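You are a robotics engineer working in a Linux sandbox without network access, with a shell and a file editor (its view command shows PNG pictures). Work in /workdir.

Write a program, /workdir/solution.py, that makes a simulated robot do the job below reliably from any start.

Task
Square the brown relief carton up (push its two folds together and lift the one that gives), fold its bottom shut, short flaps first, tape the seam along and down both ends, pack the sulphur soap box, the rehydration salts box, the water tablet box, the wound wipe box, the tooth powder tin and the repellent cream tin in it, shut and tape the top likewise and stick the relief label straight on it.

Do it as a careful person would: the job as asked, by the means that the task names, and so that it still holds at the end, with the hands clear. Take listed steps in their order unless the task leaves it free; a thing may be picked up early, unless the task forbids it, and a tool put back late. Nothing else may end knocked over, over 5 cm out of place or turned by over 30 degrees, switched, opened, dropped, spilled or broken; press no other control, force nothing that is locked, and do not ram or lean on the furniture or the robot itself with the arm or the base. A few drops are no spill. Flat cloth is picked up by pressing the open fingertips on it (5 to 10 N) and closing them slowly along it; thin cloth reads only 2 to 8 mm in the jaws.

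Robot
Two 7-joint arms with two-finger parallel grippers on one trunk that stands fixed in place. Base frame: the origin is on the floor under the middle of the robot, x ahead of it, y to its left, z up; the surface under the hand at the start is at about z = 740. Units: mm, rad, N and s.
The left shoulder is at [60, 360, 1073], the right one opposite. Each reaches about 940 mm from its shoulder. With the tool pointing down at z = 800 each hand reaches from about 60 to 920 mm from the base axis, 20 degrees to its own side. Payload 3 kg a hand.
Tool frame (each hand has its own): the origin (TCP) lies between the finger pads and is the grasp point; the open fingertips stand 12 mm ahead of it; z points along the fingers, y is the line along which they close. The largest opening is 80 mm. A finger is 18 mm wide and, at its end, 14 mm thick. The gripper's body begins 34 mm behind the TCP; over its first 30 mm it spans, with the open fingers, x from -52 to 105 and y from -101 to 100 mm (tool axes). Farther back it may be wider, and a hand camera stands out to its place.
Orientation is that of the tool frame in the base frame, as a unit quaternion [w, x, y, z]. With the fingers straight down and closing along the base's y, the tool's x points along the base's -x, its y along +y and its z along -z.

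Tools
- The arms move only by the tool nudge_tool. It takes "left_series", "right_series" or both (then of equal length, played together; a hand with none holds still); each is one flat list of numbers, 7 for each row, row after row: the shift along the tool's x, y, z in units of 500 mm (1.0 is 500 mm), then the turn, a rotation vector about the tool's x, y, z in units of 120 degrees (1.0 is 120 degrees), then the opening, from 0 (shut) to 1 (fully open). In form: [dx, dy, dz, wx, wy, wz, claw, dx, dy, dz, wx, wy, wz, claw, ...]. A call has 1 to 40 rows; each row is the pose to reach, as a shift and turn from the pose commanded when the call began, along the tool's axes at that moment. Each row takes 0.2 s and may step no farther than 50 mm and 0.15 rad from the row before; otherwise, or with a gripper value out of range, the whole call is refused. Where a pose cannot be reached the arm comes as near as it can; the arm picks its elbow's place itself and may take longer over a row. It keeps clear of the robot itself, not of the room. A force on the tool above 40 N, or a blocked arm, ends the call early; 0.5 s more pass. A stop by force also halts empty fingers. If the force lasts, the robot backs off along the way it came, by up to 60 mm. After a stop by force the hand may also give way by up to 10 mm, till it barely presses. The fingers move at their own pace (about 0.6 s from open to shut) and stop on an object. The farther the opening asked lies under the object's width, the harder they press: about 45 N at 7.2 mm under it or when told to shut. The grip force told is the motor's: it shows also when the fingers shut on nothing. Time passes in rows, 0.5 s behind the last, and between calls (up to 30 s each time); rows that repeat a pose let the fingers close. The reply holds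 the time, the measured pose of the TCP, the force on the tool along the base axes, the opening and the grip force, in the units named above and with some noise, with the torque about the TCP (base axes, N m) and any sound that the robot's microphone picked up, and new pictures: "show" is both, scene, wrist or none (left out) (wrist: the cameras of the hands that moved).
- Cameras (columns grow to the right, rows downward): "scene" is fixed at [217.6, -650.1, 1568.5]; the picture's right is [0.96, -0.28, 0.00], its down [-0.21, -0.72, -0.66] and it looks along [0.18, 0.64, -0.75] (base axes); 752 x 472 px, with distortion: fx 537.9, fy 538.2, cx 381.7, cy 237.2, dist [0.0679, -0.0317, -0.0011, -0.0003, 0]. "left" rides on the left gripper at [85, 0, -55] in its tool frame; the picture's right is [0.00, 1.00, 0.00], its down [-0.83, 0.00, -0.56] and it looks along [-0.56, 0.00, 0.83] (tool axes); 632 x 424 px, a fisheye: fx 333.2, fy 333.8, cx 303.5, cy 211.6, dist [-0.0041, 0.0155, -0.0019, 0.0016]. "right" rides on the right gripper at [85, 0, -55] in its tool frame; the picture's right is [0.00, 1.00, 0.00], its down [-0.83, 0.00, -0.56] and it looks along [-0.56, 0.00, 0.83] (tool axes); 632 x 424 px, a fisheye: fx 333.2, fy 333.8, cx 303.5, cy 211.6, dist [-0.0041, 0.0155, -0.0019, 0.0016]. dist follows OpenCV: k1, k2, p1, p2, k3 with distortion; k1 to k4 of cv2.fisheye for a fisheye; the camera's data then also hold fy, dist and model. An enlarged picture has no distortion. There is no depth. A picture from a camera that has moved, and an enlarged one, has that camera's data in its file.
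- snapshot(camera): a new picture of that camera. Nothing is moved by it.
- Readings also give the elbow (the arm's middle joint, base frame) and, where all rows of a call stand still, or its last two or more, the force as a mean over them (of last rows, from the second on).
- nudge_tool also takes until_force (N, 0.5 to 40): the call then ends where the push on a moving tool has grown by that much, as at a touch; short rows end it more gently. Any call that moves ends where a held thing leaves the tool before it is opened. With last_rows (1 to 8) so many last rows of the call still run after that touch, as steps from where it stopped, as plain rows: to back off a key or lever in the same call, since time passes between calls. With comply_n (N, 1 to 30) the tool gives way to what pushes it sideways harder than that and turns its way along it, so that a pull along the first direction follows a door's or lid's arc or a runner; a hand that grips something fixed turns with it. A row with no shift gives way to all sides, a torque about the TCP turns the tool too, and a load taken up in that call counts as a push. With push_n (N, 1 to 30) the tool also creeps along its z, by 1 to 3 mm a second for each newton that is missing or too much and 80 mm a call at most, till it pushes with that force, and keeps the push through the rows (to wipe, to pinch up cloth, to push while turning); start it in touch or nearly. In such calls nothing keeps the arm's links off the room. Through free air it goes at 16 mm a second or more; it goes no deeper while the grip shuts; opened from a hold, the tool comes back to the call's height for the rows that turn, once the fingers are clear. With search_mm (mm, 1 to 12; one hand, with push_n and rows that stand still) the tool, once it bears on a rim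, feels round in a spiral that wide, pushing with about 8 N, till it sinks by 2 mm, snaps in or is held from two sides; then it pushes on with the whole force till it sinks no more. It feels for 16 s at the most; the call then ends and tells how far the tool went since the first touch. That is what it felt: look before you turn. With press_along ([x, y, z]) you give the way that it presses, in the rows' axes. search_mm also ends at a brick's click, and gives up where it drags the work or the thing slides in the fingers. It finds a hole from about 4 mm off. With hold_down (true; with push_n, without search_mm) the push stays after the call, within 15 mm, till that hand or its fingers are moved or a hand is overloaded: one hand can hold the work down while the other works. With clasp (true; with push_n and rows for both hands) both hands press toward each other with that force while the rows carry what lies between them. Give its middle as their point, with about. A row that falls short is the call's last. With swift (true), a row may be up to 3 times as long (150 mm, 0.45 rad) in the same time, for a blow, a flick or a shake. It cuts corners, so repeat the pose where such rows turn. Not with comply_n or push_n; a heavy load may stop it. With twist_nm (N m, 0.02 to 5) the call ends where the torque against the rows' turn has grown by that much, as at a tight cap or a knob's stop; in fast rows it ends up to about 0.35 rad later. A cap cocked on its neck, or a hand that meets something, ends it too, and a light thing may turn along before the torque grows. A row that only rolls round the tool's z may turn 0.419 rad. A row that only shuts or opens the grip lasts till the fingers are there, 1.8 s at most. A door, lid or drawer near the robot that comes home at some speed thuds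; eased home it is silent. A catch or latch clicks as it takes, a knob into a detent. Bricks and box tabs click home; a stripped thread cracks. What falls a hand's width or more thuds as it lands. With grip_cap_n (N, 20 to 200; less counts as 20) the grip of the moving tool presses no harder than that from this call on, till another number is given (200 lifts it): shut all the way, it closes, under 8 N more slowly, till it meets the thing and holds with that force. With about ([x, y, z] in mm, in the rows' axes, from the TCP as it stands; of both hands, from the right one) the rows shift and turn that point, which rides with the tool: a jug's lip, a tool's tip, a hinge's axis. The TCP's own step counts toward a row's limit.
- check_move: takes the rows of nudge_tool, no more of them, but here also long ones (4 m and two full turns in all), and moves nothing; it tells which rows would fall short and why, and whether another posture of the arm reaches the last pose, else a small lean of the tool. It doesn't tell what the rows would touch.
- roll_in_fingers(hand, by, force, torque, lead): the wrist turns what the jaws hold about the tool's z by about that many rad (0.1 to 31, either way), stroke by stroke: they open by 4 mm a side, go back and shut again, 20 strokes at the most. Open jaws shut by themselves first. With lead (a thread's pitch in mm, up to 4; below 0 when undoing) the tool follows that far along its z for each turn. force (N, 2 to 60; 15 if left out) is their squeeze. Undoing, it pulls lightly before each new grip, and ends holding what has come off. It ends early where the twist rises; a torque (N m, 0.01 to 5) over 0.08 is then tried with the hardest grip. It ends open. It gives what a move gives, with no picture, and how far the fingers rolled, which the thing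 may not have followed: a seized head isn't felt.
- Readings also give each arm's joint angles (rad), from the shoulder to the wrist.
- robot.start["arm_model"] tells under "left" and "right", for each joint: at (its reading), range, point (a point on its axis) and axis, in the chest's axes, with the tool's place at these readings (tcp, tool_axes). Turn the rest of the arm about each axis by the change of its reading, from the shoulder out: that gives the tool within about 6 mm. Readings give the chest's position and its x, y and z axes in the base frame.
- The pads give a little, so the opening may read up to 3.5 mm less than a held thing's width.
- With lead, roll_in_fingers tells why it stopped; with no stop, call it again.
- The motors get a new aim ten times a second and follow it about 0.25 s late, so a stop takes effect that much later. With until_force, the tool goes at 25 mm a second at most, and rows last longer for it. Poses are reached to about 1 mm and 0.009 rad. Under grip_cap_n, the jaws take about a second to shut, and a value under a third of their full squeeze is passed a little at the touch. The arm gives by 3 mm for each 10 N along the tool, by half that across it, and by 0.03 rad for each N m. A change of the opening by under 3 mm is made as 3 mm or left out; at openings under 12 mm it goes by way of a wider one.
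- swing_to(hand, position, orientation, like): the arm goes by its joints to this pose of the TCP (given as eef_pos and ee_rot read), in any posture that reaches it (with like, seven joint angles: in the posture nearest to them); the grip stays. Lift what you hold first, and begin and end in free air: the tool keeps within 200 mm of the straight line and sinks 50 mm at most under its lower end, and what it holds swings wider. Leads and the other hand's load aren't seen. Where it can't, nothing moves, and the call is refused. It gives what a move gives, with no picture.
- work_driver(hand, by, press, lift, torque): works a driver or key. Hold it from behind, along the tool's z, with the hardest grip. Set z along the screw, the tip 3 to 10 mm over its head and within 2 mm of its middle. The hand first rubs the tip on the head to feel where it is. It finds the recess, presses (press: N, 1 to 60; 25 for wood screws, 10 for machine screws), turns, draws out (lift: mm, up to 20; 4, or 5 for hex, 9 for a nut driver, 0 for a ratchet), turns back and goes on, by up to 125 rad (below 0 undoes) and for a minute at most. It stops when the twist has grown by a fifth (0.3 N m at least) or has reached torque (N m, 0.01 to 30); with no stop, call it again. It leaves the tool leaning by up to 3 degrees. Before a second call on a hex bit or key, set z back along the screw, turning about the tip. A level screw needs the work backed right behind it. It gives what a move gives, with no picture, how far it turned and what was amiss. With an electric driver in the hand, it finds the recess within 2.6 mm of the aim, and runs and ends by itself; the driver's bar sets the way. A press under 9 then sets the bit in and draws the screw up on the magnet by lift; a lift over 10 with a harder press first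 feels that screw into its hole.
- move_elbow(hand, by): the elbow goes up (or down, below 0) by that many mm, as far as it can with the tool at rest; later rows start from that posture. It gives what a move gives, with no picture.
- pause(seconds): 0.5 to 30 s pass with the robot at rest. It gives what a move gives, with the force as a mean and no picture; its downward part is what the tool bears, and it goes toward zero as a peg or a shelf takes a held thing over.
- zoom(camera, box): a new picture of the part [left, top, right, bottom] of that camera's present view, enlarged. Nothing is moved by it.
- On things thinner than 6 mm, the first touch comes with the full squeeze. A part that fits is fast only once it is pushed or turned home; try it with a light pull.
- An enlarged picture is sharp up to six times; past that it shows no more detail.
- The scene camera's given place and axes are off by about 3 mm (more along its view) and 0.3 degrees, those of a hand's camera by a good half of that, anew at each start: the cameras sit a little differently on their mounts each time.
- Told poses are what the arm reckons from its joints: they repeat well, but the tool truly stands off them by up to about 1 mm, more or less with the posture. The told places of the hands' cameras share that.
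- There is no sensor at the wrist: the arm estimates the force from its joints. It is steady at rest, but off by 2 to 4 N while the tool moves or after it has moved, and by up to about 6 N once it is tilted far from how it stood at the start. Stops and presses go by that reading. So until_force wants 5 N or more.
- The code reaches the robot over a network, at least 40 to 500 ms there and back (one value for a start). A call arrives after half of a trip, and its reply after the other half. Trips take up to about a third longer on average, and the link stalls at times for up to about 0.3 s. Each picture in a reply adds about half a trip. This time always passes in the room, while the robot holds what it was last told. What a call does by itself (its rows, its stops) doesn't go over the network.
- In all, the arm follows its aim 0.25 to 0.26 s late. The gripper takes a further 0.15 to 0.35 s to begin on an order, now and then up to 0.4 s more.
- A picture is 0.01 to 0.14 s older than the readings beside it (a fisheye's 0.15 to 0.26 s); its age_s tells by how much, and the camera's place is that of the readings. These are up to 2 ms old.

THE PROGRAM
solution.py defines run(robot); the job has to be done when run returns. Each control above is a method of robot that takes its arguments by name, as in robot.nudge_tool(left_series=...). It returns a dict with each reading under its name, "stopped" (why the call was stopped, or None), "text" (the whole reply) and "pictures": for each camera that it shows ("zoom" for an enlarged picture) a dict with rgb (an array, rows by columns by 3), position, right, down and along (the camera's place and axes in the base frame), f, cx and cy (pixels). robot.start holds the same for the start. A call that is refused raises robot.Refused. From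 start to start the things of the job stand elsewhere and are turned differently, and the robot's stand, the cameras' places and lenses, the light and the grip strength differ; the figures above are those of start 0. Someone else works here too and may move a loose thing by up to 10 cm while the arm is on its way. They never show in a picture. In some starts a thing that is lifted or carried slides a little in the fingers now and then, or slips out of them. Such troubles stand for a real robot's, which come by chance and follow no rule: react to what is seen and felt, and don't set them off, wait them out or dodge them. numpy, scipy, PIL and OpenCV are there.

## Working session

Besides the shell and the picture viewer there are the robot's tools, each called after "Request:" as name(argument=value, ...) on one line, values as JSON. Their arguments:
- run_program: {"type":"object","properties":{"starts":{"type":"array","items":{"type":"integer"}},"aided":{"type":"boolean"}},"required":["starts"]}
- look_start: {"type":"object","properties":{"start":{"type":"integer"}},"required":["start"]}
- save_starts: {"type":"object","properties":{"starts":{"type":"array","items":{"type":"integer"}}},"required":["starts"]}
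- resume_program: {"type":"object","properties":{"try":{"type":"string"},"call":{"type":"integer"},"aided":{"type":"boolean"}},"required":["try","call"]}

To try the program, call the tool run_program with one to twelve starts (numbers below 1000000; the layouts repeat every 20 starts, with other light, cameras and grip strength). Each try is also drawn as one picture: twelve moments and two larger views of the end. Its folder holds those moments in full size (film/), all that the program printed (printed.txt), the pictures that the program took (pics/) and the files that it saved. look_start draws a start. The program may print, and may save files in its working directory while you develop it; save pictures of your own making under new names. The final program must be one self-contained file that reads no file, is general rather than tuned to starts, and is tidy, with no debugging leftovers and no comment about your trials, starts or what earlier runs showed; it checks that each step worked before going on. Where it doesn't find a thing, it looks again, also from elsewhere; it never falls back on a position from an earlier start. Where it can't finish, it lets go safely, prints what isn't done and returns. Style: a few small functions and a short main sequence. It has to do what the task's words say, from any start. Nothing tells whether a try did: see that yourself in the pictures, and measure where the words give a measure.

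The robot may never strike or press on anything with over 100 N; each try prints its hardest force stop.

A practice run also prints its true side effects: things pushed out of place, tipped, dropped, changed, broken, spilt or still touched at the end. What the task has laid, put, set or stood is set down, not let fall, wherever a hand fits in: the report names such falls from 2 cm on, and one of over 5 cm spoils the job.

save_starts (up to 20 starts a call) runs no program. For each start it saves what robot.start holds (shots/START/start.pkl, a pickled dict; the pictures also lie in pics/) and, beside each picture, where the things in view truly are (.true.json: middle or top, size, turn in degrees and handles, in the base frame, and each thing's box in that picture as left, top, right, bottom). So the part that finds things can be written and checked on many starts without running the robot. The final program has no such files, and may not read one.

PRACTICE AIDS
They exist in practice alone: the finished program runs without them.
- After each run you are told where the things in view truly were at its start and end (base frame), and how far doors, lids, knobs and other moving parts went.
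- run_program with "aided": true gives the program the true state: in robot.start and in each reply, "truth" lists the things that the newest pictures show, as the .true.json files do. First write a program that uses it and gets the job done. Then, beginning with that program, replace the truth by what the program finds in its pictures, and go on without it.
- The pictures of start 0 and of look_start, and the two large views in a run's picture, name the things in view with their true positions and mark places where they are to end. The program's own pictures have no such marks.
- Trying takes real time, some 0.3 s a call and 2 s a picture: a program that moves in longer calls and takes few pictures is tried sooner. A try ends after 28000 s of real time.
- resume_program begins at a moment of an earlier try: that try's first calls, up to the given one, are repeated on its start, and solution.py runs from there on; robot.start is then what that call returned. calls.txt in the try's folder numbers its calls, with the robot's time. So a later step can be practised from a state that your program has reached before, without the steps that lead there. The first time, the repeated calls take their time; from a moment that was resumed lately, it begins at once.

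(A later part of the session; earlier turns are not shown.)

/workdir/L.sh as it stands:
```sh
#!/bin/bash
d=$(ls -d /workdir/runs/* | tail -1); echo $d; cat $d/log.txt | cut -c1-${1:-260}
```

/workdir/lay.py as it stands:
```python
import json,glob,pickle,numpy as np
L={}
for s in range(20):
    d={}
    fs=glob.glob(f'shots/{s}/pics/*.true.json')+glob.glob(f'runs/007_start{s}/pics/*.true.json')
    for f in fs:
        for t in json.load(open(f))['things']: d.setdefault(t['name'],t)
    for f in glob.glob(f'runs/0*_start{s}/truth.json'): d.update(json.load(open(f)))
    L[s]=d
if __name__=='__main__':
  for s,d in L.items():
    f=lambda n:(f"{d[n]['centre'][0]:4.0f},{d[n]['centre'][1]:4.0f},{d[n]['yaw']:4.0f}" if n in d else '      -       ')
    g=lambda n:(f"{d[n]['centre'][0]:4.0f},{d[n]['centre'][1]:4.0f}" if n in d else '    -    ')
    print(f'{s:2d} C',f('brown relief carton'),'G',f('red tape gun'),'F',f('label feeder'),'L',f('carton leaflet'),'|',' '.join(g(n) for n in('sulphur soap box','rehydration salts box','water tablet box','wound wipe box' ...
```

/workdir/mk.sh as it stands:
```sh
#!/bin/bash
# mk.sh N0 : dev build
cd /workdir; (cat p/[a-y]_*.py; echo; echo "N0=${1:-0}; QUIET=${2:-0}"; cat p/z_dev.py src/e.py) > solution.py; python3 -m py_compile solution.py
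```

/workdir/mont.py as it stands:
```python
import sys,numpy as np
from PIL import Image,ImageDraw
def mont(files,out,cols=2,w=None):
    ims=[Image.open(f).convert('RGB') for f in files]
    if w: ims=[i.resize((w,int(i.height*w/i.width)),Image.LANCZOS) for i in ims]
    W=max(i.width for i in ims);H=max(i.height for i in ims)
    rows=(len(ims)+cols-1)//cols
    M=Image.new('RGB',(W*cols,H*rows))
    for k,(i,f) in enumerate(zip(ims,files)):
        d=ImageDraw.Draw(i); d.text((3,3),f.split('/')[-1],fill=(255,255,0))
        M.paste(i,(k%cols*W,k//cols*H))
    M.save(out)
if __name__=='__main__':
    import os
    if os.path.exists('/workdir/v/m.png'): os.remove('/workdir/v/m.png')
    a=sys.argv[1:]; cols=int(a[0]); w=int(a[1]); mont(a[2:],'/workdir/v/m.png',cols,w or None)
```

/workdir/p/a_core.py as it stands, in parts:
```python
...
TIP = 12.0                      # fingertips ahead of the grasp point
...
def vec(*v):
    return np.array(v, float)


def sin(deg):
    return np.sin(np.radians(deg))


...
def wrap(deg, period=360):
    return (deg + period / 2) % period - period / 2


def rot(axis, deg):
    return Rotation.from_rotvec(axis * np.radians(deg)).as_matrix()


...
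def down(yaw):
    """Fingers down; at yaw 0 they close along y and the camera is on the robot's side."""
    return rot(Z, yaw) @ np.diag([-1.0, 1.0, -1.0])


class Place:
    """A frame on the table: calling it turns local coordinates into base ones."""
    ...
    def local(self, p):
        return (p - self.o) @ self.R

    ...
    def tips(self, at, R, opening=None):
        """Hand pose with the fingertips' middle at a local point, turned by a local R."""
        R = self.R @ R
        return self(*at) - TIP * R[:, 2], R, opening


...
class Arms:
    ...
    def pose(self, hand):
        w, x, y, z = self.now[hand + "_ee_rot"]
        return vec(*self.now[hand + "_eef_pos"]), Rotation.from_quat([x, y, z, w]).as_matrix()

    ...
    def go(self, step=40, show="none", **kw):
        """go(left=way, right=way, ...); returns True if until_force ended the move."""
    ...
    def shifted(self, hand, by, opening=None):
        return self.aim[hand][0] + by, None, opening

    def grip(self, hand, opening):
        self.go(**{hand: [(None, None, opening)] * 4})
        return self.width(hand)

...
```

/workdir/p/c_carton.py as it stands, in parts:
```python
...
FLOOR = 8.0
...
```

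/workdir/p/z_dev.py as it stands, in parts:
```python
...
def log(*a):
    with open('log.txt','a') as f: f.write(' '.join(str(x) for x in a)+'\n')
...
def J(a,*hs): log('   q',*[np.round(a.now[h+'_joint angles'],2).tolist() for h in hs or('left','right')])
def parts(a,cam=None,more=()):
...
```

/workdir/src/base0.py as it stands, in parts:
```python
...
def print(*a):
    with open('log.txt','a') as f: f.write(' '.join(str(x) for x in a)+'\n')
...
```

Request:
resume_program(try="039_start8", call=101, aided=true)

```text
start 8: the program ran to its end; ended at 615 s after 26 calls; force stops 0; side effects: none; picture: runs/043_start8/film.png
truly, at the start (base frame, mm): brown relief carton middle [403.0, -235.0, 742.0], turned -90.0 degrees; sulphur soap box middle [279.0, -74.0, 754.0], turned 87.0 degrees; brown relief carton inside top [363.0, -235.0, 838.0], turned -90.0 degrees; rehydration salts box middle [400.0, 62.0, 756.0], turned -102.0 degrees; water tablet box middle [271.0, 114.0, 752.0], turned 140.0 degrees; wound wipe box middle [604.0, 161.0, 755.0], turned -171.0 degrees; tooth powder tin middle [418.0, 173.0, 757.0], turned -168.0 degrees; repellent cream tin middle [504.0, 170.0, 754.0], turned 111.0 degrees; relief label middle [516.0, -34.0, 815.0], turned -90.0 degrees; carton leaflet middle [757.0, -330.0, 873.0], turned -90.0 degrees; label feeder middle [544.0, -34.0, 777.0], turned -90.0 degrees; brown relief carton back top flap middle [497.0, -425.0, 752.0], turned to 0.0 degrees (shut 90.0, open 0.0); brown relief carton left top flap middle [493.0, -220.0, 749.0], turned to 0.0 degrees (shut 90.0, open 0.0); brown relief carton right top flap middle [493.0, -440.0, 745.0], turned to -0.0 degrees (shut 90.0, open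 0.0); brown relief carton front top flap middle [497.0, -235.0, 742.0], turned to 0.0 degrees (shut 90.0, open 0.0); brown relief carton back wall middle [403.0, -425.0, 752.0], turned to 178.0 degrees (shut 90.0, open 0.0)
truly, at the end (base frame, mm): brown relief carton middle [427.0, -203.0, 787.0], turned 28.0 degrees; sulphur soap box middle [279.0, -74.0, 754.0], turned 87.0 degrees; brown relief carton inside top [472.0, -289.0, 748.0], turned 28.0 degrees; rehydration salts box middle [400.0, 62.0, 756.0], turned -102.0 degrees; water tablet box middle [271.0, 114.0, 752.0], turned 140.0 degrees; wound wipe box middle [604.0, 161.0, 755.0], turned -171.0 degrees; tooth powder tin middle [418.0, 173.0, 757.0], turned -168.0 degrees; repellent cream tin middle [504.0, 170.0, 754.0], turned 111.0 degrees; relief label middle [516.0, -34.0, 815.0], turned -90.0 degrees; brown relief carton front top flap middle [407.0, -167.0, 857.0], turned to -59.6 degrees (shut 90.0, open 0.0); brown relief carton right top flap middle [569.0, -237.0, 877.0], turned to -0.0 degrees (shut 90.0, open 0.0); brown relief carton left top flap middle [371.0, -343.0, 877.0], turned to -0.0 degrees (shut 90.0, open 0.0); brown relief carton front bottom flap middle [450.0, -246.0, 742.0], turned to 90.1 degrees (shut 90.0, open 0.0); brown relief carton right wall middle [569.0, -238.0, 787.0], turned to 91.6 degrees (shut 90.0, open 0.0); brown relief carton left wall middle [371.0, -343.0, 787.0], turned to 91.6 degrees (shut 90.0, open 0.0); brown relief carton back top flap middle [532.0, -413.0, 858.0], turned to -58.9 degrees (shut 90.0, open 0.0)
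truly, parts that move: brown relief carton back top flap turns from 90 (shut) to 0 (open) degrees: 0 at the start, -98.8 to 0.7 on the way, -58.9 at the end; brown relief carton left top flap turns from 90 (shut) to 0 (open) degrees: 0 at the start, 0 to 0 on the way, -0 at the end; brown relief carton right top flap turns from 90 (shut) to 0 (open) degrees: -0 at the start, -0 to -0 on the way, -0 at the end; brown relief carton front top flap turns from 90 (shut) to 0 (open) degrees: 0 at the start, -99.6 to 2.9 on the way, -59.6 at the end; brown relief carton back wall turns from 90 (shut) to 0 (open) degrees: 178 at the start, 88.3 to 178 on the way, 88.4 at the end; brown relief carton front bottom flap turns from 90 (shut) to 0 (open) degrees: 90.3 at the start, 90.1 to 90.3 on the way, 90.1 at the end; brown relief carton left bottom flap turns from 90 (shut) to 0 (open) degrees: 90.2 at the start, 89.9 to 90.2 on the way, 89.9 at the end; brown relief carton right bottom flap turns from 90 (shut) to 0 (open) degrees: 90 at the start, 89.9 to 90 on the way, 89.9 at the end
```

```bash
cd /workdir && ./L.sh; ls runs/043*/pics/*.png | tail -3
```

```text
/workdir/runs/043_start8
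102[525] l[378,-132,1064] F[-1,0,-1] 
103[528] r[558,-448,1069] F[0,0,4] 
104[530] l[398,-169,851] F[-1,0,1] w0.0 r[539,-413,858] F[0,2,3] 
105[533] l[413,-195,850] F[-10,15,6] w0.0 r[525,-389,858] F[9,-15,3] 
106[535] l[413,-195,926] F[-9,16,0] w0.0 r[525,-388,935] F[8,-16,3] 
   T C[429,-204,957] y-152 t89 | I[473,-289,998] | fbf 90 | ftf 0 | kbf 90 | ktf 0 | kw 88 | lbf 90 | rbf 90
107[537] l[413,-194,926] F[-8,14,1] w0.0 r[525,-388,935] F[8,-14,3] 
   T C[443,-195,949] y-153 t89 | I[513,-268,979] | fbf 90 | ftf 0 | kbf 90 | ktf 0 | kw 88 | lbf 90 | rbf 90 | rw 92
108[539] l[413,-194,927] F[-8,15,1] w0.0 r[525,-388,935] F[8,-14,1] 
   T C[450,-193,932] y149 t89 | I[530,-260,934] | fbf 90 | ftf 0 | kbf 90 | ktf 0 | kw 88 | lbf 90 | rbf 90 | rw 92
109[542] l[414,-194,927] F[-7,14,1] w0.0 r[525,-388,935] F[6,-14,2] 
   T C[443,-196,915] y29 t89 | I[514,-269,888] | fbf 90 | ftf 0 | kbf 90 | ktf 0 | kw 88 | lbf 90 | lw 92 | rbf 90
110[544] l[414,-194,926] F[-8,15,-1] w0.0 r[525,-388,935] F[8,-14,2] 
   T C[428,-205,907] y28 t89 | fbf 90 | ftf 0 | kbf 90 | ktf 0 | kw 88 | lbf 90 | lw 92 | rbf 90 | rw 92
111[546] l[412,-193,852] F[-7,14,-1] w0.0 r[525,-388,860] F[8,-16,2] 
   T C[429,-205,831] y28 t89 | fbf 90 | ftf 3 | kbf 90 | ktf 0 | kw 88 | lbf 90 | lw 92 | rbf 90 | rw 92
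112[549] l[412,-194,802] F[-8,14,0] w0.0 r[525,-388,812] F[9,-14,7] 
   T C[428,-204,787] y28 t90 | fbf 90 | ftf 2 | kbf 90 | ktf 0 | kw 88 | lbf 90 | lw 92 | rbf 90 | rw 92
113[552] l[402,-178,806] F[0,-2,0] w0.0 r[535,-404,812] F[0,2,4] 
114[554] l[378,-134,1063] F[1,-1,-1] w0.0 r[558,-448,1070] F[0,1,3] 
   T C[428,-205,787] y28 t90 | fbf 90 | ftf 1 | ktf 0 | kw 88 | ltf -0 | lw 92 | rtf -0
   q [0.78, -0.02, 0.3, 2.26, 1.96, 0.16, 1.08] [0.22, 0.99, -1.11, 1.43, 1.3, 2.82, 0.38]
116[558] l[380,-114,1131] F[0,-1,-1] w0.0 
117[563] r[568,-467,1131] F[1,0,-1] 
   q [0.71, 0.04, 0.27, 1.87, -0.01, 1.23, -0.1] [0.29, -0.14, -0.47, 2.05, -0.07, 1.21, -2.22]
118[564] l[435,-219,1068] F[1,0,-2] r[513,-360,1069] F[1,0,0] 
119[568] l[437,-221,917] F[1,0,-1] r[511,-358,918] F[1,1,1] 
   T C[428,-205,787] y28 t90 | fbf 90 | ftf 1 | kbf 90 | ktf 0 | kw 88 | ltf -0 | lw 92 | rtf -0 | rw 92
120[570] l[408,-167,896] F[3,-4,4] r[540,-413,895] F[0,3,3] 
   T C[427,-203,787] y28 t90 | fbf 90 | ftf -46 | kbf 90 | ktf -48 | kw 88 | ltf -0 | lw 92 | rtf -0 | rw 92
121[571] l[400,-151,838] F[1,2,3] r[548,-428,838] F[2,-3,5] 
   T C[427,-204,787] y28 t90 | fbf 90 | ftf -99 | kbf 90 | ktf -99 | kw 88 | lbf 90 | rbf 90 | rtf -0 | rw 92
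123[599] l[412,-173,1001] F[2,-1,-2] r[536,-406,1002] F[0,1,-1] 
   T C[427,-203,787] y28 t90 | fbf 90 | ftf -60 | kbf 90 | ktf -59 | kw 88 | ltf -0 | lw 92 | rtf -0 | rw 92
124[603] r[455,-589,1048] F[2,0,0] 
125[604] r[451,-599,1051] F[2,1,0] 
   T C[427,-203,787] y28 t90 | fbf 90 | ftf -60 | ktf -59 | ltf -0 | lw 92 | rtf -0 | rw 92
runs/043_start8/pics/161_scene.png
runs/043_start8/pics/163_scene.png
runs/043_start8/pics/167_scene.png
```

```bash
cd /workdir && cp src/e.py src/e4.py && cat > src/e.py <<'E'
GOODS={'sulphur soap box':(78,48,28),'rehydration salts box':(72,48,32),'water tablet box':(70,42,24),'wound wipe box':(66,50,30),'tooth powder tin':(46,46,34),'repellent cream tin':(50,50,28)}
AT={'sulphur soap box':(279,-74,87),'rehydration salts box':(400,62,-102),'water tablet box':(271,114,140),'wound wipe box':(604,161,-171),'tooth powder tin':(418,173,0),'repellent cream tin':(504,170,0)}
SLOT={'sulphur soap box':(1,-1,0),'water tablet box':(-1,-1,0),'rehydration salts box':(1,1,0),'wound wipe box':(-1,1,0),'tooth powder tin':(-1,-1,24),'repellent cream tin':(1,-1,28)}
def main(a):
    box=Place(471,-290,28)
    a.aim['right']=(*a.pose('right'),60)
    for n,(r,s,z0) in SLOT.items():
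        l,w,h=GOODS[n]; x,y,yaw=AT[n]; yaw=wrap(yaw+60,180)-60
        it=Place(x,y,yaw); d=16
        a.go(left=[a.shifted('left',Z*max(0,1010-a.aim['left'][0][2])),it.tips((0,0,260),down(0),min(80,w+24)),it.tips((0,0,h+20),down(0))])
        a.go(left=it.tips((0,0,h-d),down(0)),step=10); wd=a.grip('left',0)
        tilt=15 if z0==0 else 6
        R=rot(X,s*tilt)@down(0 if r>0 else -180)
        at=vec(r*45,s*45,FLOOR+z0+h-d+w/2*sin(tilt))-(h-d)*vec(0,s*sin(tilt),0)
        a.go(left=[it.tips((0,0,60),down(0)),it.tips((0,0,260),down(0)),box.tips((0,120,260),down(-90)),box.tips(at*[1,1,0]+[0,0,260],R),box.tips(at+[0,0,30],R)])
        st=a.go(left=box.tips(at-[0,0,4],R),step=3,until_force=6)
        log(n,wd,st,'tip',(box.local(a.pose('left')[0]+TIP*a.pose('left')[1][:,2])-at).round(1))
        a.go(left=[(None,None,w+10)]*4,show='both'); 
        a.go(left=box.tips(at+[0,0,230],R),show='both'); parts(a,more=[n])
E
./mk.sh 127 1
```

```text
(no output)
```

Request:
resume_program(try="043_start8", call=127, aided=true)

```text
start 8: the program ran to its end; ended at 657 s after 14 calls; force stops 0; side effects: relief carton left top is still touched; picture: runs/044_start8/film.png
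truly, at the start (base frame, mm): brown relief carton middle [403.0, -235.0, 742.0], turned -90.0 degrees; sulphur soap box middle [279.0, -74.0, 754.0], turned 87.0 degrees; brown relief carton inside top [363.0, -235.0, 838.0], turned -90.0 degrees; rehydration salts box middle [400.0, 62.0, 756.0], turned -102.0 degrees; water tablet box middle [271.0, 114.0, 752.0], turned 140.0 degrees; wound wipe box middle [604.0, 161.0, 755.0], turned -171.0 degrees; tooth powder tin middle [418.0, 173.0, 757.0], turned -168.0 degrees; repellent cream tin middle [504.0, 170.0, 754.0], turned 111.0 degrees; relief label middle [516.0, -34.0, 815.0], turned -90.0 degrees; carton leaflet middle [757.0, -330.0, 873.0], turned -90.0 degrees; label feeder middle [544.0, -34.0, 777.0], turned -90.0 degrees; brown relief carton back top flap middle [497.0, -425.0, 752.0], turned to 0.0 degrees (shut 90.0, open 0.0); brown relief carton left top flap middle [493.0, -220.0, 749.0], turned to 0.0 degrees (shut 90.0, open 0.0); brown relief carton right top flap middle [493.0, -440.0, 745.0], turned to -0.0 degrees (shut 90.0, open 0.0); brown relief carton front top flap middle [497.0, -235.0, 742.0], turned to 0.0 degrees (shut 90.0, open 0.0); brown relief carton back wall middle [403.0, -425.0, 752.0], turned to 178.0 degrees (shut 90.0, open 0.0)
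truly, at the end (base frame, mm): brown relief carton middle [428.0, -205.0, 787.0], turned 28.0 degrees; sulphur soap box middle [530.0, -311.0, 761.0], turned -151.0 degrees; brown relief carton inside top [474.0, -290.0, 748.0], turned 28.0 degrees; rehydration salts box middle [400.0, 62.0, 756.0], turned -102.0 degrees; water tablet box middle [295.0, 39.0, 752.0], turned 138.0 degrees; wound wipe box middle [604.0, 161.0, 755.0], turned -171.0 degrees; tooth powder tin middle [418.0, 173.0, 757.0], turned -168.0 degrees; repellent cream tin middle [504.0, 170.0, 754.0], turned 111.0 degrees; relief label middle [516.0, -34.0, 815.0], turned -90.0 degrees; brown relief carton back wall middle [514.0, -379.0, 787.0], turned to 88.4 degrees (shut 90.0, open 0.0); brown relief carton left bottom flap middle [416.0, -323.0, 745.0], turned to 89.8 degrees (shut 90.0, open 0.0); brown relief carton back bottom flap middle [492.0, -336.0, 742.0], turned to 90.0 degrees (shut 90.0, open 0.0); brown relief carton left wall middle [373.0, -345.0, 787.0], turned to 91.6 degrees (shut 90.0, open 0.0); brown relief carton left top flap middle [372.0, -345.0, 877.0], turned to -0.2 degrees (shut 90.0, open 0.0); brown relief carton front bottom flap middle [451.0, -248.0, 742.0], turned to 90.1 degrees (shut 90.0, open 0.0); brown relief carton back top flap middle [534.0, -415.0, 858.0], turned to -58.9 degrees (shut 90.0, open 0.0)
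truly, parts that move: brown relief carton back top flap turns from 90 (shut) to 0 (open) degrees: 0 at the start, -98.8 to 0.7 on the way, -58.9 at the end; brown relief carton left top flap turns from 90 (shut) to 0 (open) degrees: 0 at the start, -0.2 to 0 on the way, -0.2 at the end; brown relief carton right top flap turns from 90 (shut) to 0 (open) degrees: -0 at the start, -0 to -0 on the way, -0 at the end; brown relief carton front top flap turns from 90 (shut) to 0 (open) degrees: 0 at the start, -99.6 to 2.9 on the way, -59.5 at the end; brown relief carton back wall turns from 90 (shut) to 0 (open) degrees: 178 at the start, 88.3 to 178 on the way, 88.4 at the end; brown relief carton front bottom flap turns from 90 (shut) to 0 (open) degrees: 90.3 at the start, 90.1 to 90.3 on the way, 90.1 at the end; brown relief carton left bottom flap turns from 90 (shut) to 0 (open) degrees: 90.2 at the start, 89.8 to 90.2 on the way, 89.8 at the end; brown relief carton right bottom flap turns from 90 (shut) to 0 (open) degrees: 90 at the start, 89.8 to 90 on the way, 89.8 at the end
```

```bash
cd /workdir && ./L.sh; ls runs/044*/pics/*.png | tail -30 | xargs -n1 basename | tr '\n' ' '
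```

```text
/workdir/runs/044_start8
sulphur soap box 47.7 True tip [-0.5 -1.2  8.6]
   T C[427,-203,787] y28 t90 | I[473,-289,748] | ftf -60 | ktf -59 | kw 88 | ltf -0 | rbf 90 | rtf -0 | rw 92 | sulphur soap box [530,-310,761] y-151 t0 
   140 TEXT ['the left forearm leant on something, up to 46 N', 'hardest press of base, trunk or arm so far: 45 N']
TROUBLE stopped in row 8 (left hand): the arm was blocked (forearm on something outside); the commanded pose is now the measured one
170_scene.png 177_left.png 177_scene.png 178_left.png 178_scene.png 184_scene.png 
```

```bash
cd /workdir && d=runs/044_start8/pics; python3 mont.py 2 750 $d/177_scene.png $d/178_left.png $d/178_scene.png $d/184_scene.png
```

```text
(no output)
```

View /workdir/v/m.png

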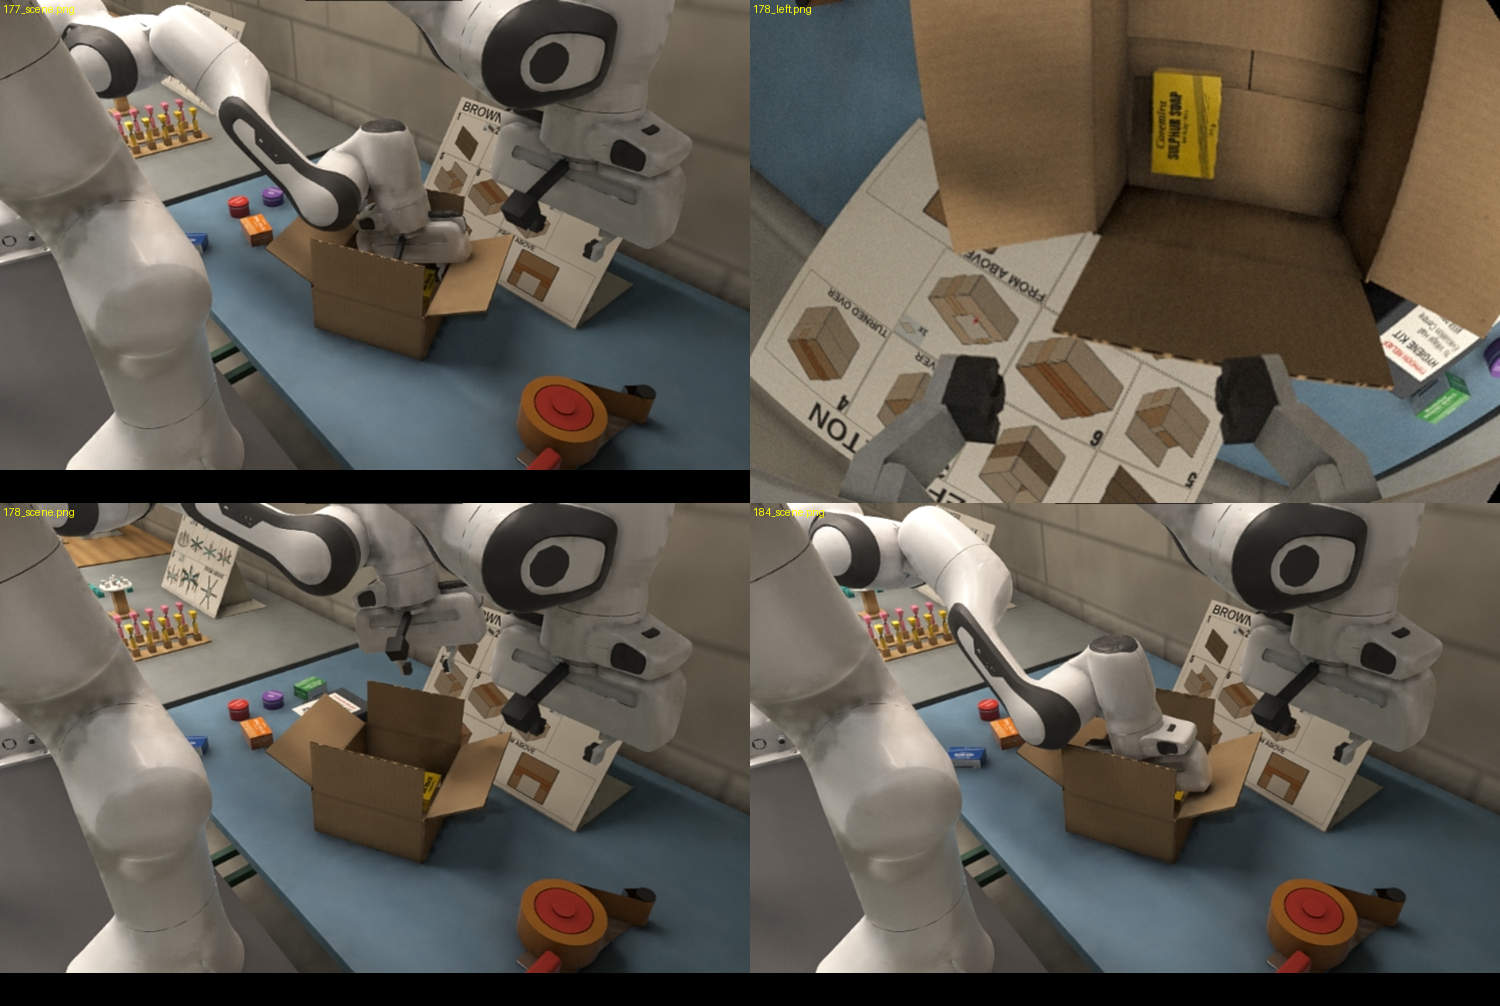

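```bash
cd /workdir && cat > src/e.py <<'E'
GOODS={'sulphur soap box':(78,48,28),'rehydration salts box':(72,48,32),'water tablet box':(70,42,24),'wound wipe box':(66,50,30),'tooth powder tin':(46,46,34),'repellent cream tin':(50,50,28)}
AT={'sulphur soap box':(279,-74,87),'rehydration salts box':(400,62,-102),'water tablet box':(271,114,140),'wound wipe box':(604,161,-171),'tooth powder tin':(418,173,0),'repellent cream tin':(504,170,0)}
SLOT={'sulphur soap box':(1,1,0,15),'water tablet box':(-1,1,0,16),'rehydration salts box':(-1,-1,0,8),'wound wipe box':(1,-1,0,10),'tooth powder tin':(-1,1,24,3),'repellent cream tin':(1,1,28,3)}
def main(a):
    box=Place(471,-290,28)
    a.aim['right']=(*a.pose('right'),60)
    for n,(r,s,z0,tilt) in SLOT.items():
        l,w,h=GOODS[n]; x,y,yaw=AT[n]; yaw=wrap(yaw+60,180)-60
        it=Place(x,y,yaw); d=15
        a.go(left=[a.shifted('left',Z*max(0,1010-a.aim['left'][0][2])),it.tips((0,0,260),down(0),min(80,w+24)),it.tips((0,0,100),down(0))],show='wrist')
        t=a.robot.truth[n]; it=Place(*t['centre'][:2],wrap(t['yaw']+60,180)-60 if l!=w else 0)
        a.go(left=[it.tips((0,0,100),down(0)),it.tips((0,0,h+20),down(0))])
        a.go(left=it.tips((0,0,h-d),down(0)),step=10); wd=a.grip('left',0)
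        R=rot(X,s*tilt)@down(0 if r>0 else -180)
        at=vec(r*45,s*45,FLOOR+z0+h-d+w/2*sin(tilt))-(h-d)*vec(0,s*sin(tilt),0)
        a.go(left=[it.tips((0,0,60),down(0)),it.tips((0,0,260),down(0)),box.tips((0,120,260),down(-90)),box.tips(at*[1,1,0]+[0,0,260],R),box.tips(at+[0,0,30],R)])
        st=a.go(left=box.tips(at-[0,0,4],R),step=3,until_force=6)
        log(n,wd,st,'tip',(box.local(a.pose('left')[0]+TIP*a.pose('left')[1][:,2])-at).round(1))
        a.go(left=[(None,None,w+10)]*4); 
        a.go(left=box.tips(at+[0,0,230],R),show='wrist'); parts(a,more=[n])
    a.go(left=box.tips((0,250,300),down(-90),50)); J(a)
E
./mk.sh 127 1
```

```text
(no output)
```

Request:
resume_program(try="043_start8", call=127, aided=true)

```text
start 8: the program ran to its end; ended at 672 s after 21 calls; force stops 1, the hardest at 40 N; side effects: none; picture: runs/045_start8/film.png
truly, at the start (base frame, mm): brown relief carton middle [403.0, -235.0, 742.0], turned -90.0 degrees; sulphur soap box middle [279.0, -74.0, 754.0], turned 87.0 degrees; brown relief carton inside top [363.0, -235.0, 838.0], turned -90.0 degrees; rehydration salts box middle [400.0, 62.0, 756.0], turned -102.0 degrees; water tablet box middle [271.0, 114.0, 752.0], turned 140.0 degrees; wound wipe box middle [604.0, 161.0, 755.0], turned -171.0 degrees; tooth powder tin middle [418.0, 173.0, 757.0], turned -168.0 degrees; repellent cream tin middle [504.0, 170.0, 754.0], turned 111.0 degrees; relief label middle [516.0, -34.0, 815.0], turned -90.0 degrees; carton leaflet middle [757.0, -330.0, 873.0], turned -90.0 degrees; label feeder middle [544.0, -34.0, 777.0], turned -90.0 degrees; brown relief carton back top flap middle [497.0, -425.0, 752.0], turned to 0.0 degrees (shut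 90.0, open 0.0); brown relief carton left top flap middle [493.0, -220.0, 749.0], turned to 0.0 degrees (shut 90.0, open 0.0); brown relief carton right top flap middle [493.0, -440.0, 745.0], turned to -0.0 degrees (shut 90.0, open 0.0); brown relief carton front top flap middle [497.0, -235.0, 742.0], turned to 0.0 degrees (shut 90.0, open 0.0); brown relief carton back wall middle [403.0, -425.0, 752.0], turned to 178.0 degrees (shut 90.0, open 0.0)
truly, at the end (base frame, mm): brown relief carton middle [426.0, -202.0, 787.0], turned 28.0 degrees; sulphur soap box middle [488.0, -228.0, 761.0], turned -153.0 degrees; brown relief carton inside top [471.0, -287.0, 748.0], turned 28.0 degrees; rehydration salts box middle [400.0, 62.0, 756.0], turned -102.0 degrees; water tablet box middle [295.0, 39.0, 752.0], turned 138.0 degrees; wound wipe box middle [604.0, 161.0, 755.0], turned -171.0 degrees; tooth powder tin middle [418.0, 173.0, 757.0], turned -168.0 degrees; repellent cream tin middle [504.0, 170.0, 754.0], turned 111.0 degrees; relief label middle [516.0, -34.0, 815.0], turned -90.0 degrees; label feeder middle [544.0, -34.0, 777.0], turned -90.0 degrees; brown relief carton front top flap middle [407.0, -165.0, 857.0], turned to -59.6 degrees (shut 90.0, open 0.0); brown relief carton back top flap middle [531.0, -412.0, 858.0], turned to -58.7 degrees (shut 90.0, open 0.0); red tape gun middle [429.0, -653.0, 769.0], turned 2.0 degrees; brown relief carton front bottom flap middle [449.0, -244.0, 742.0], turned to 90.1 degrees (shut 90.0, open 0.0); brown relief carton left top flap middle [370.0, -341.0, 877.0], turned to -0.0 degrees (shut 90.0, open 0.0); brown relief carton right wall middle [568.0, -237.0, 787.0], turned to 91.6 degrees (shut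 90.0, open 0.0)
truly, parts that move: brown relief carton back top flap turns from 90 (shut) to 0 (open) degrees: 0 at the start, -58.9 to 0 on the way, -58.7 at the end; brown relief carton left top flap turns from 90 (shut) to 0 (open) degrees: 0 at the start, 0 to 0 on the way, -0 at the end; brown relief carton right top flap turns from 90 (shut) to 0 (open) degrees: -0 at the start, -0 to -0 on the way, -0 at the end; brown relief carton front top flap turns from 90 (shut) to 0 (open) degrees: 0 at the start, -70.4 to 0 on the way, -59.6 at the end; brown relief carton back wall turns from 90 (shut) to 0 (open) degrees: 178 at the start, 88.4 to 178 on the way, 88.4 at the end; brown relief carton front bottom flap turns from 90 (shut) to 0 (open) degrees: 90.1 at the start, 90.1 to 90.1 on the way, 90.1 at the end; brown relief carton right wall turns from 90 (shut) to 0 (open) degrees: 91.6 at the start, 91.6 to 91.6 on the way, 91.6 at the end; brown relief carton left wall turns from 90 (shut) to 0 (open) degrees: 91.6 at the start, 91.6 to 91.6 on the way, 91.6 at the end
```

```bash
cd /workdir && ./L.sh 330; tail -1 runs/045*/calls.txt
```

```text
/workdir/runs/045_start8
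sulphur soap box 47.7 True tip [-0.4  1.6  4.9]
   T C[427,-203,787] y28 t90 | I[472,-288,748] | ftf -60 | ktf -59 | kw 88 | ltf -0 | rbf 90 | rtf -0 | rw 92 | sulphur soap box [489,-228,761] y-152 t0 
water tablet box 0.0 True tip [ 0.2 -1.7 13.5]
   T C[426,-202,787] y28 t90 | I[471,-287,748] | ftf -60 | ktf -59 | kw 88 | lbf 90 | ltf -0 | lw 92 | rtf -0 | water tablet box [295,39,752] y138 t0 
TROUBLE stopped in row 4 (left hand): the force on the tool passed its limit at 40 N (the readings are from after the stop); the commanded pose is now the measured one
148 671.7 s snapshot
```

```bash
cd /workdir && cat map20.py; ls runs/007_start1 runs/034_start15 runs/034_start15/pics; python3 - <<'E'
from lay import L
for s in (1,15): print(s,[ (k,v.get('centre')) for k,v in L[s].items() if 'relief carton' not in k])
E
awk '/^def main/,0' runs/034_start15/solution.py; awk '/^def main/,0' runs/007_start1/solution.py
```

```text
from devlib import *
ims=[]
for s in range(20):
    d=f'runs/007_start{s}' if s<10 else f'runs/034_start{s}'
    l,r=loadpic(d+'/pics/002_left'),loadpic(d+'/pics/002_right')
    k=4; o=[1000,550,740]; nx,ny=1550//k,850//k
    a,b=[ortho(p,o,[0,-k,0],[-k,0,0],nx,ny) for p in(l,r)]
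    c=(550+60)//k; a[:,c:]=b[:,c:]; a=np.ascontiguousarray(a)
    for x in(200,400,600,800): cv2.line(a,(0,(1000-x)//k),(nx,(1000-x)//k),(255,255,0),1)
    for y in(400,0,-400,-800): cv2.line(a,((550-y)//k,0),((550-y)//k,ny),(255,255,0),1)
    cv2.putText(a,str(s),(3,20),0,.7,(255,255,255),2); ims.append(a)
Image.fromarray(np.vstack([np.hstack(ims[i:i+4]) for i in range(0,20,4)])).save('v/m1.png')
runs/007_start1:
calls.txt
film
film.png
log.txt
pics
printed.txt
solution.py
truth.json

runs/034_start15:
calls.txt
film
film.png
log.txt
pics
printed.txt
solution.py
truth.json

runs/034_start15/pics:
000_left.json
000_left.png
000_right.json
000_right.png
000_scene.json
000_scene.png
002_left.json
002_left.png
002_right.json
002_right.png
002_scene.json
002_scene.png
1 [('sulphur soap box', [281.0, 138.0, 754.0]), ('rehydration salts box', [449.0, 249.0, 756.0]), ('water tablet box', [356.0, 186.0, 752.0]), ('wound wipe box', [327.0, 39.0, 755.0]), ('tooth powder tin', [361.0, 314.0, 757.0]), ('repellent cream tin', [643.0, 242.0, 754.0]), ('relief label', [453.0, 59.0, 815.0]), ('label feeder', [481.0, 63.0, 777.0])]
15 [('sulphur soap box', [396.0, -105.0, 754.0]), ('rehydration salts box', [766.0, 114.0, 756.0]), ('water tablet box', [514.0, 139.0, 752.0]), ('wound wipe box', [490.0, -62.0, 755.0]), ('tooth powder tin', [489.0, 224.0, 757.0]), ('repellent cream tin', [605.0, 232.0, 754.0]), ('relief label', [626.0, -37.0, 815.0])]
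def main(b):
    tr={t['name']:t for t in b.r.start['truth']}
    b.move(left=([480,250,1100],DOWN),right=([480,-300,1100],DOWN))
    b.move(left=look([500,200,740],-Z,480,Y),right=look([500,-380,740],-Z,480,Y),show='both')
    tr.update({t['name']:t for t in b.last['truth']})
    json.dump(tr,open('truth.json','w'))
    for h in('left','right'): print(b.last[h+'_joint angles'])
def main(b):
    tr={t['name']:t for t in b.r.start['truth']}
    b.move(left=([450,250,1100],DOWN),right=([450,-250,1100],DOWN))
    b.move(left=look([430,220,740],-Z,480,Y),right=look([430,-330,740],-Z,480,Y),show='both')
    tr.update({t['name']:t for t in b.last['truth']})
    json.dump(tr,open('truth.json','w'))
```

```bash
cd /workdir && python3 - <<'E'
s=open('src/e.py').read()
a=s.index("        a.go(left=[a.shifted"); b=s.index("        R=rot(X,s*tilt)")
s=s[:a]+'''        G=rot(X,-14)@down(0) if 'salts' in n else down(0)
        if 'water' in n: it=Place(295,39,wrap(138+60,180)-60)
        for k in range(3):
            a.go(left=[a.shifted('left',Z*max(0,1010-a.aim['left'][0][2])),it.tips((0,0,260),G,min(80,w+24)),it.tips((0,0,100),G)],show='wrist')
            t=a.robot.truth[n]; it=Place(*t['centre'][:2],wrap(t['yaw']+60,180)-60 if l!=w else 0)
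            a.go(left=[it.tips((0,0,100),G),it.tips((0,0,h+20),G)])
            a.go(left=it.tips((0,0,h-d),G),step=5,until_force=10); wd=a.grip('left',0)
            if wd>20: break
'''+s[b:]
open('src/e.py','w').write(s)
E
./mk.sh 127 1; python3 map20.py
```

```text
(no output)
```

Request:
resume_program(try="043_start8", call=127, aided=true)

```text
start 8: the program ran to its end; ended at 695 s after 32 calls; force stops 1, the hardest at 40 N; side effects: relief label feed is still touched; picture: runs/046_start8/film.png
truly, at the start (base frame, mm): brown relief carton middle [403.0, -235.0, 742.0], turned -90.0 degrees; sulphur soap box middle [279.0, -74.0, 754.0], turned 87.0 degrees; brown relief carton inside top [363.0, -235.0, 838.0], turned -90.0 degrees; rehydration salts box middle [400.0, 62.0, 756.0], turned -102.0 degrees; water tablet box middle [271.0, 114.0, 752.0], turned 140.0 degrees; wound wipe box middle [604.0, 161.0, 755.0], turned -171.0 degrees; tooth powder tin middle [418.0, 173.0, 757.0], turned -168.0 degrees; repellent cream tin middle [504.0, 170.0, 754.0], turned 111.0 degrees; relief label middle [516.0, -34.0, 815.0], turned -90.0 degrees; carton leaflet middle [757.0, -330.0, 873.0], turned -90.0 degrees; label feeder middle [544.0, -34.0, 777.0], turned -90.0 degrees; brown relief carton back top flap middle [497.0, -425.0, 752.0], turned to 0.0 degrees (shut 90.0, open 0.0); brown relief carton left top flap middle [493.0, -220.0, 749.0], turned to 0.0 degrees (shut 90.0, open 0.0); brown relief carton right top flap middle [493.0, -440.0, 745.0], turned to -0.0 degrees (shut 90.0, open 0.0); brown relief carton front top flap middle [497.0, -235.0, 742.0], turned to 0.0 degrees (shut 90.0, open 0.0); brown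 relief carton back wall middle [403.0, -425.0, 752.0], turned to 178.0 degrees (shut 90.0, open 0.0)
truly, at the end (base frame, mm): brown relief carton middle [426.0, -201.0, 787.0], turned 28.0 degrees; sulphur soap box middle [487.0, -228.0, 761.0], turned -152.0 degrees; brown relief carton inside top [471.0, -287.0, 748.0], turned 28.0 degrees; rehydration salts box middle [400.0, 62.0, 756.0], turned -102.0 degrees; wound wipe box middle [604.0, 161.0, 755.0], turned -171.0 degrees; tooth powder tin middle [418.0, 173.0, 757.0], turned -168.0 degrees; repellent cream tin middle [504.0, 170.0, 754.0], turned 111.0 degrees; relief label middle [516.0, -34.0, 815.0], turned -90.0 degrees; label feeder middle [544.0, -34.0, 777.0], turned -90.0 degrees; brown relief carton front top flap middle [407.0, -165.0, 857.0], turned to -59.6 degrees (shut 90.0, open 0.0); brown relief carton back top flap middle [530.0, -412.0, 858.0], turned to -58.7 degrees (shut 90.0, open 0.0); red tape gun middle [429.0, -653.0, 769.0], turned 2.0 degrees; brown relief carton front bottom flap middle [448.0, -244.0, 742.0], turned to 90.1 degrees (shut 90.0, open 0.0); brown relief carton left top flap middle [369.0, -340.0, 877.0], turned to -0.0 degrees (shut 90.0, open 0.0); brown relief carton right wall middle [568.0, -237.0, 787.0], turned to 91.6 degrees (shut 90.0, open 0.0); brown relief carton right bottom flap middle [524.0, -258.0, 746.0], turned to 89.8 degrees (shut 90.0, open 0.0)
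truly, parts that move: brown relief carton back top flap turns from 90 (shut) to 0 (open) degrees: 0 at the start, -58.9 to 0 on the way, -58.7 at the end; brown relief carton left top flap turns from 90 (shut) to 0 (open) degrees: 0 at the start, 0 to 0 on the way, -0 at the end; brown relief carton right top flap turns from 90 (shut) to 0 (open) degrees: -0 at the start, -0 to -0 on the way, -0 at the end; brown relief carton front top flap turns from 90 (shut) to 0 (open) degrees: 0 at the start, -68.2 to 0 on the way, -59.6 at the end; brown relief carton back wall turns from 90 (shut) to 0 (open) degrees: 178 at the start, 88.4 to 178 on the way, 88.4 at the end; brown relief carton front bottom flap turns from 90 (shut) to 0 (open) degrees: 90.1 at the start, 90.1 to 90.1 on the way, 90.1 at the end; brown relief carton right wall turns from 90 (shut) to 0 (open) degrees: 91.6 at the start, 91.6 to 91.6 on the way, 91.6 at the end; brown relief carton left wall turns from 90 (shut) to 0 (open) degrees: 91.6 at the start, 91.6 to 91.6 on the way, 91.6 at the end
```

```bash
cd /workdir && ./L.sh 330; tail -1 runs/046*/calls.txt
```

```text
/workdir/runs/046_start8
sulphur soap box 47.7 True tip [-0.1  0.2  7. ]
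   T C[427,-203,787] y28 t90 | I[472,-288,748] | ftf -60 | ktf -59 | kw 88 | ltf -0 | rbf 90 | rtf -0 | rw 92 | sulphur soap box [488,-229,761] y-152 t0 
water tablet box 38.8 True tip [0.2 0.4 9.8]
   T C[426,-201,787] y28 t90 | I[471,-287,748] | ftf -60 | ktf -59 | kw 88 | lbf 90 | ltf -0 | lw 92 | rtf -0 | water tablet box [409,-270,759] y28 t0 
TROUBLE stopped in row 3 (left hand): the force on the tool passed its limit at 40 N (the readings are from after the stop); the commanded pose is now the measured one
159 694.4 s snapshot
```

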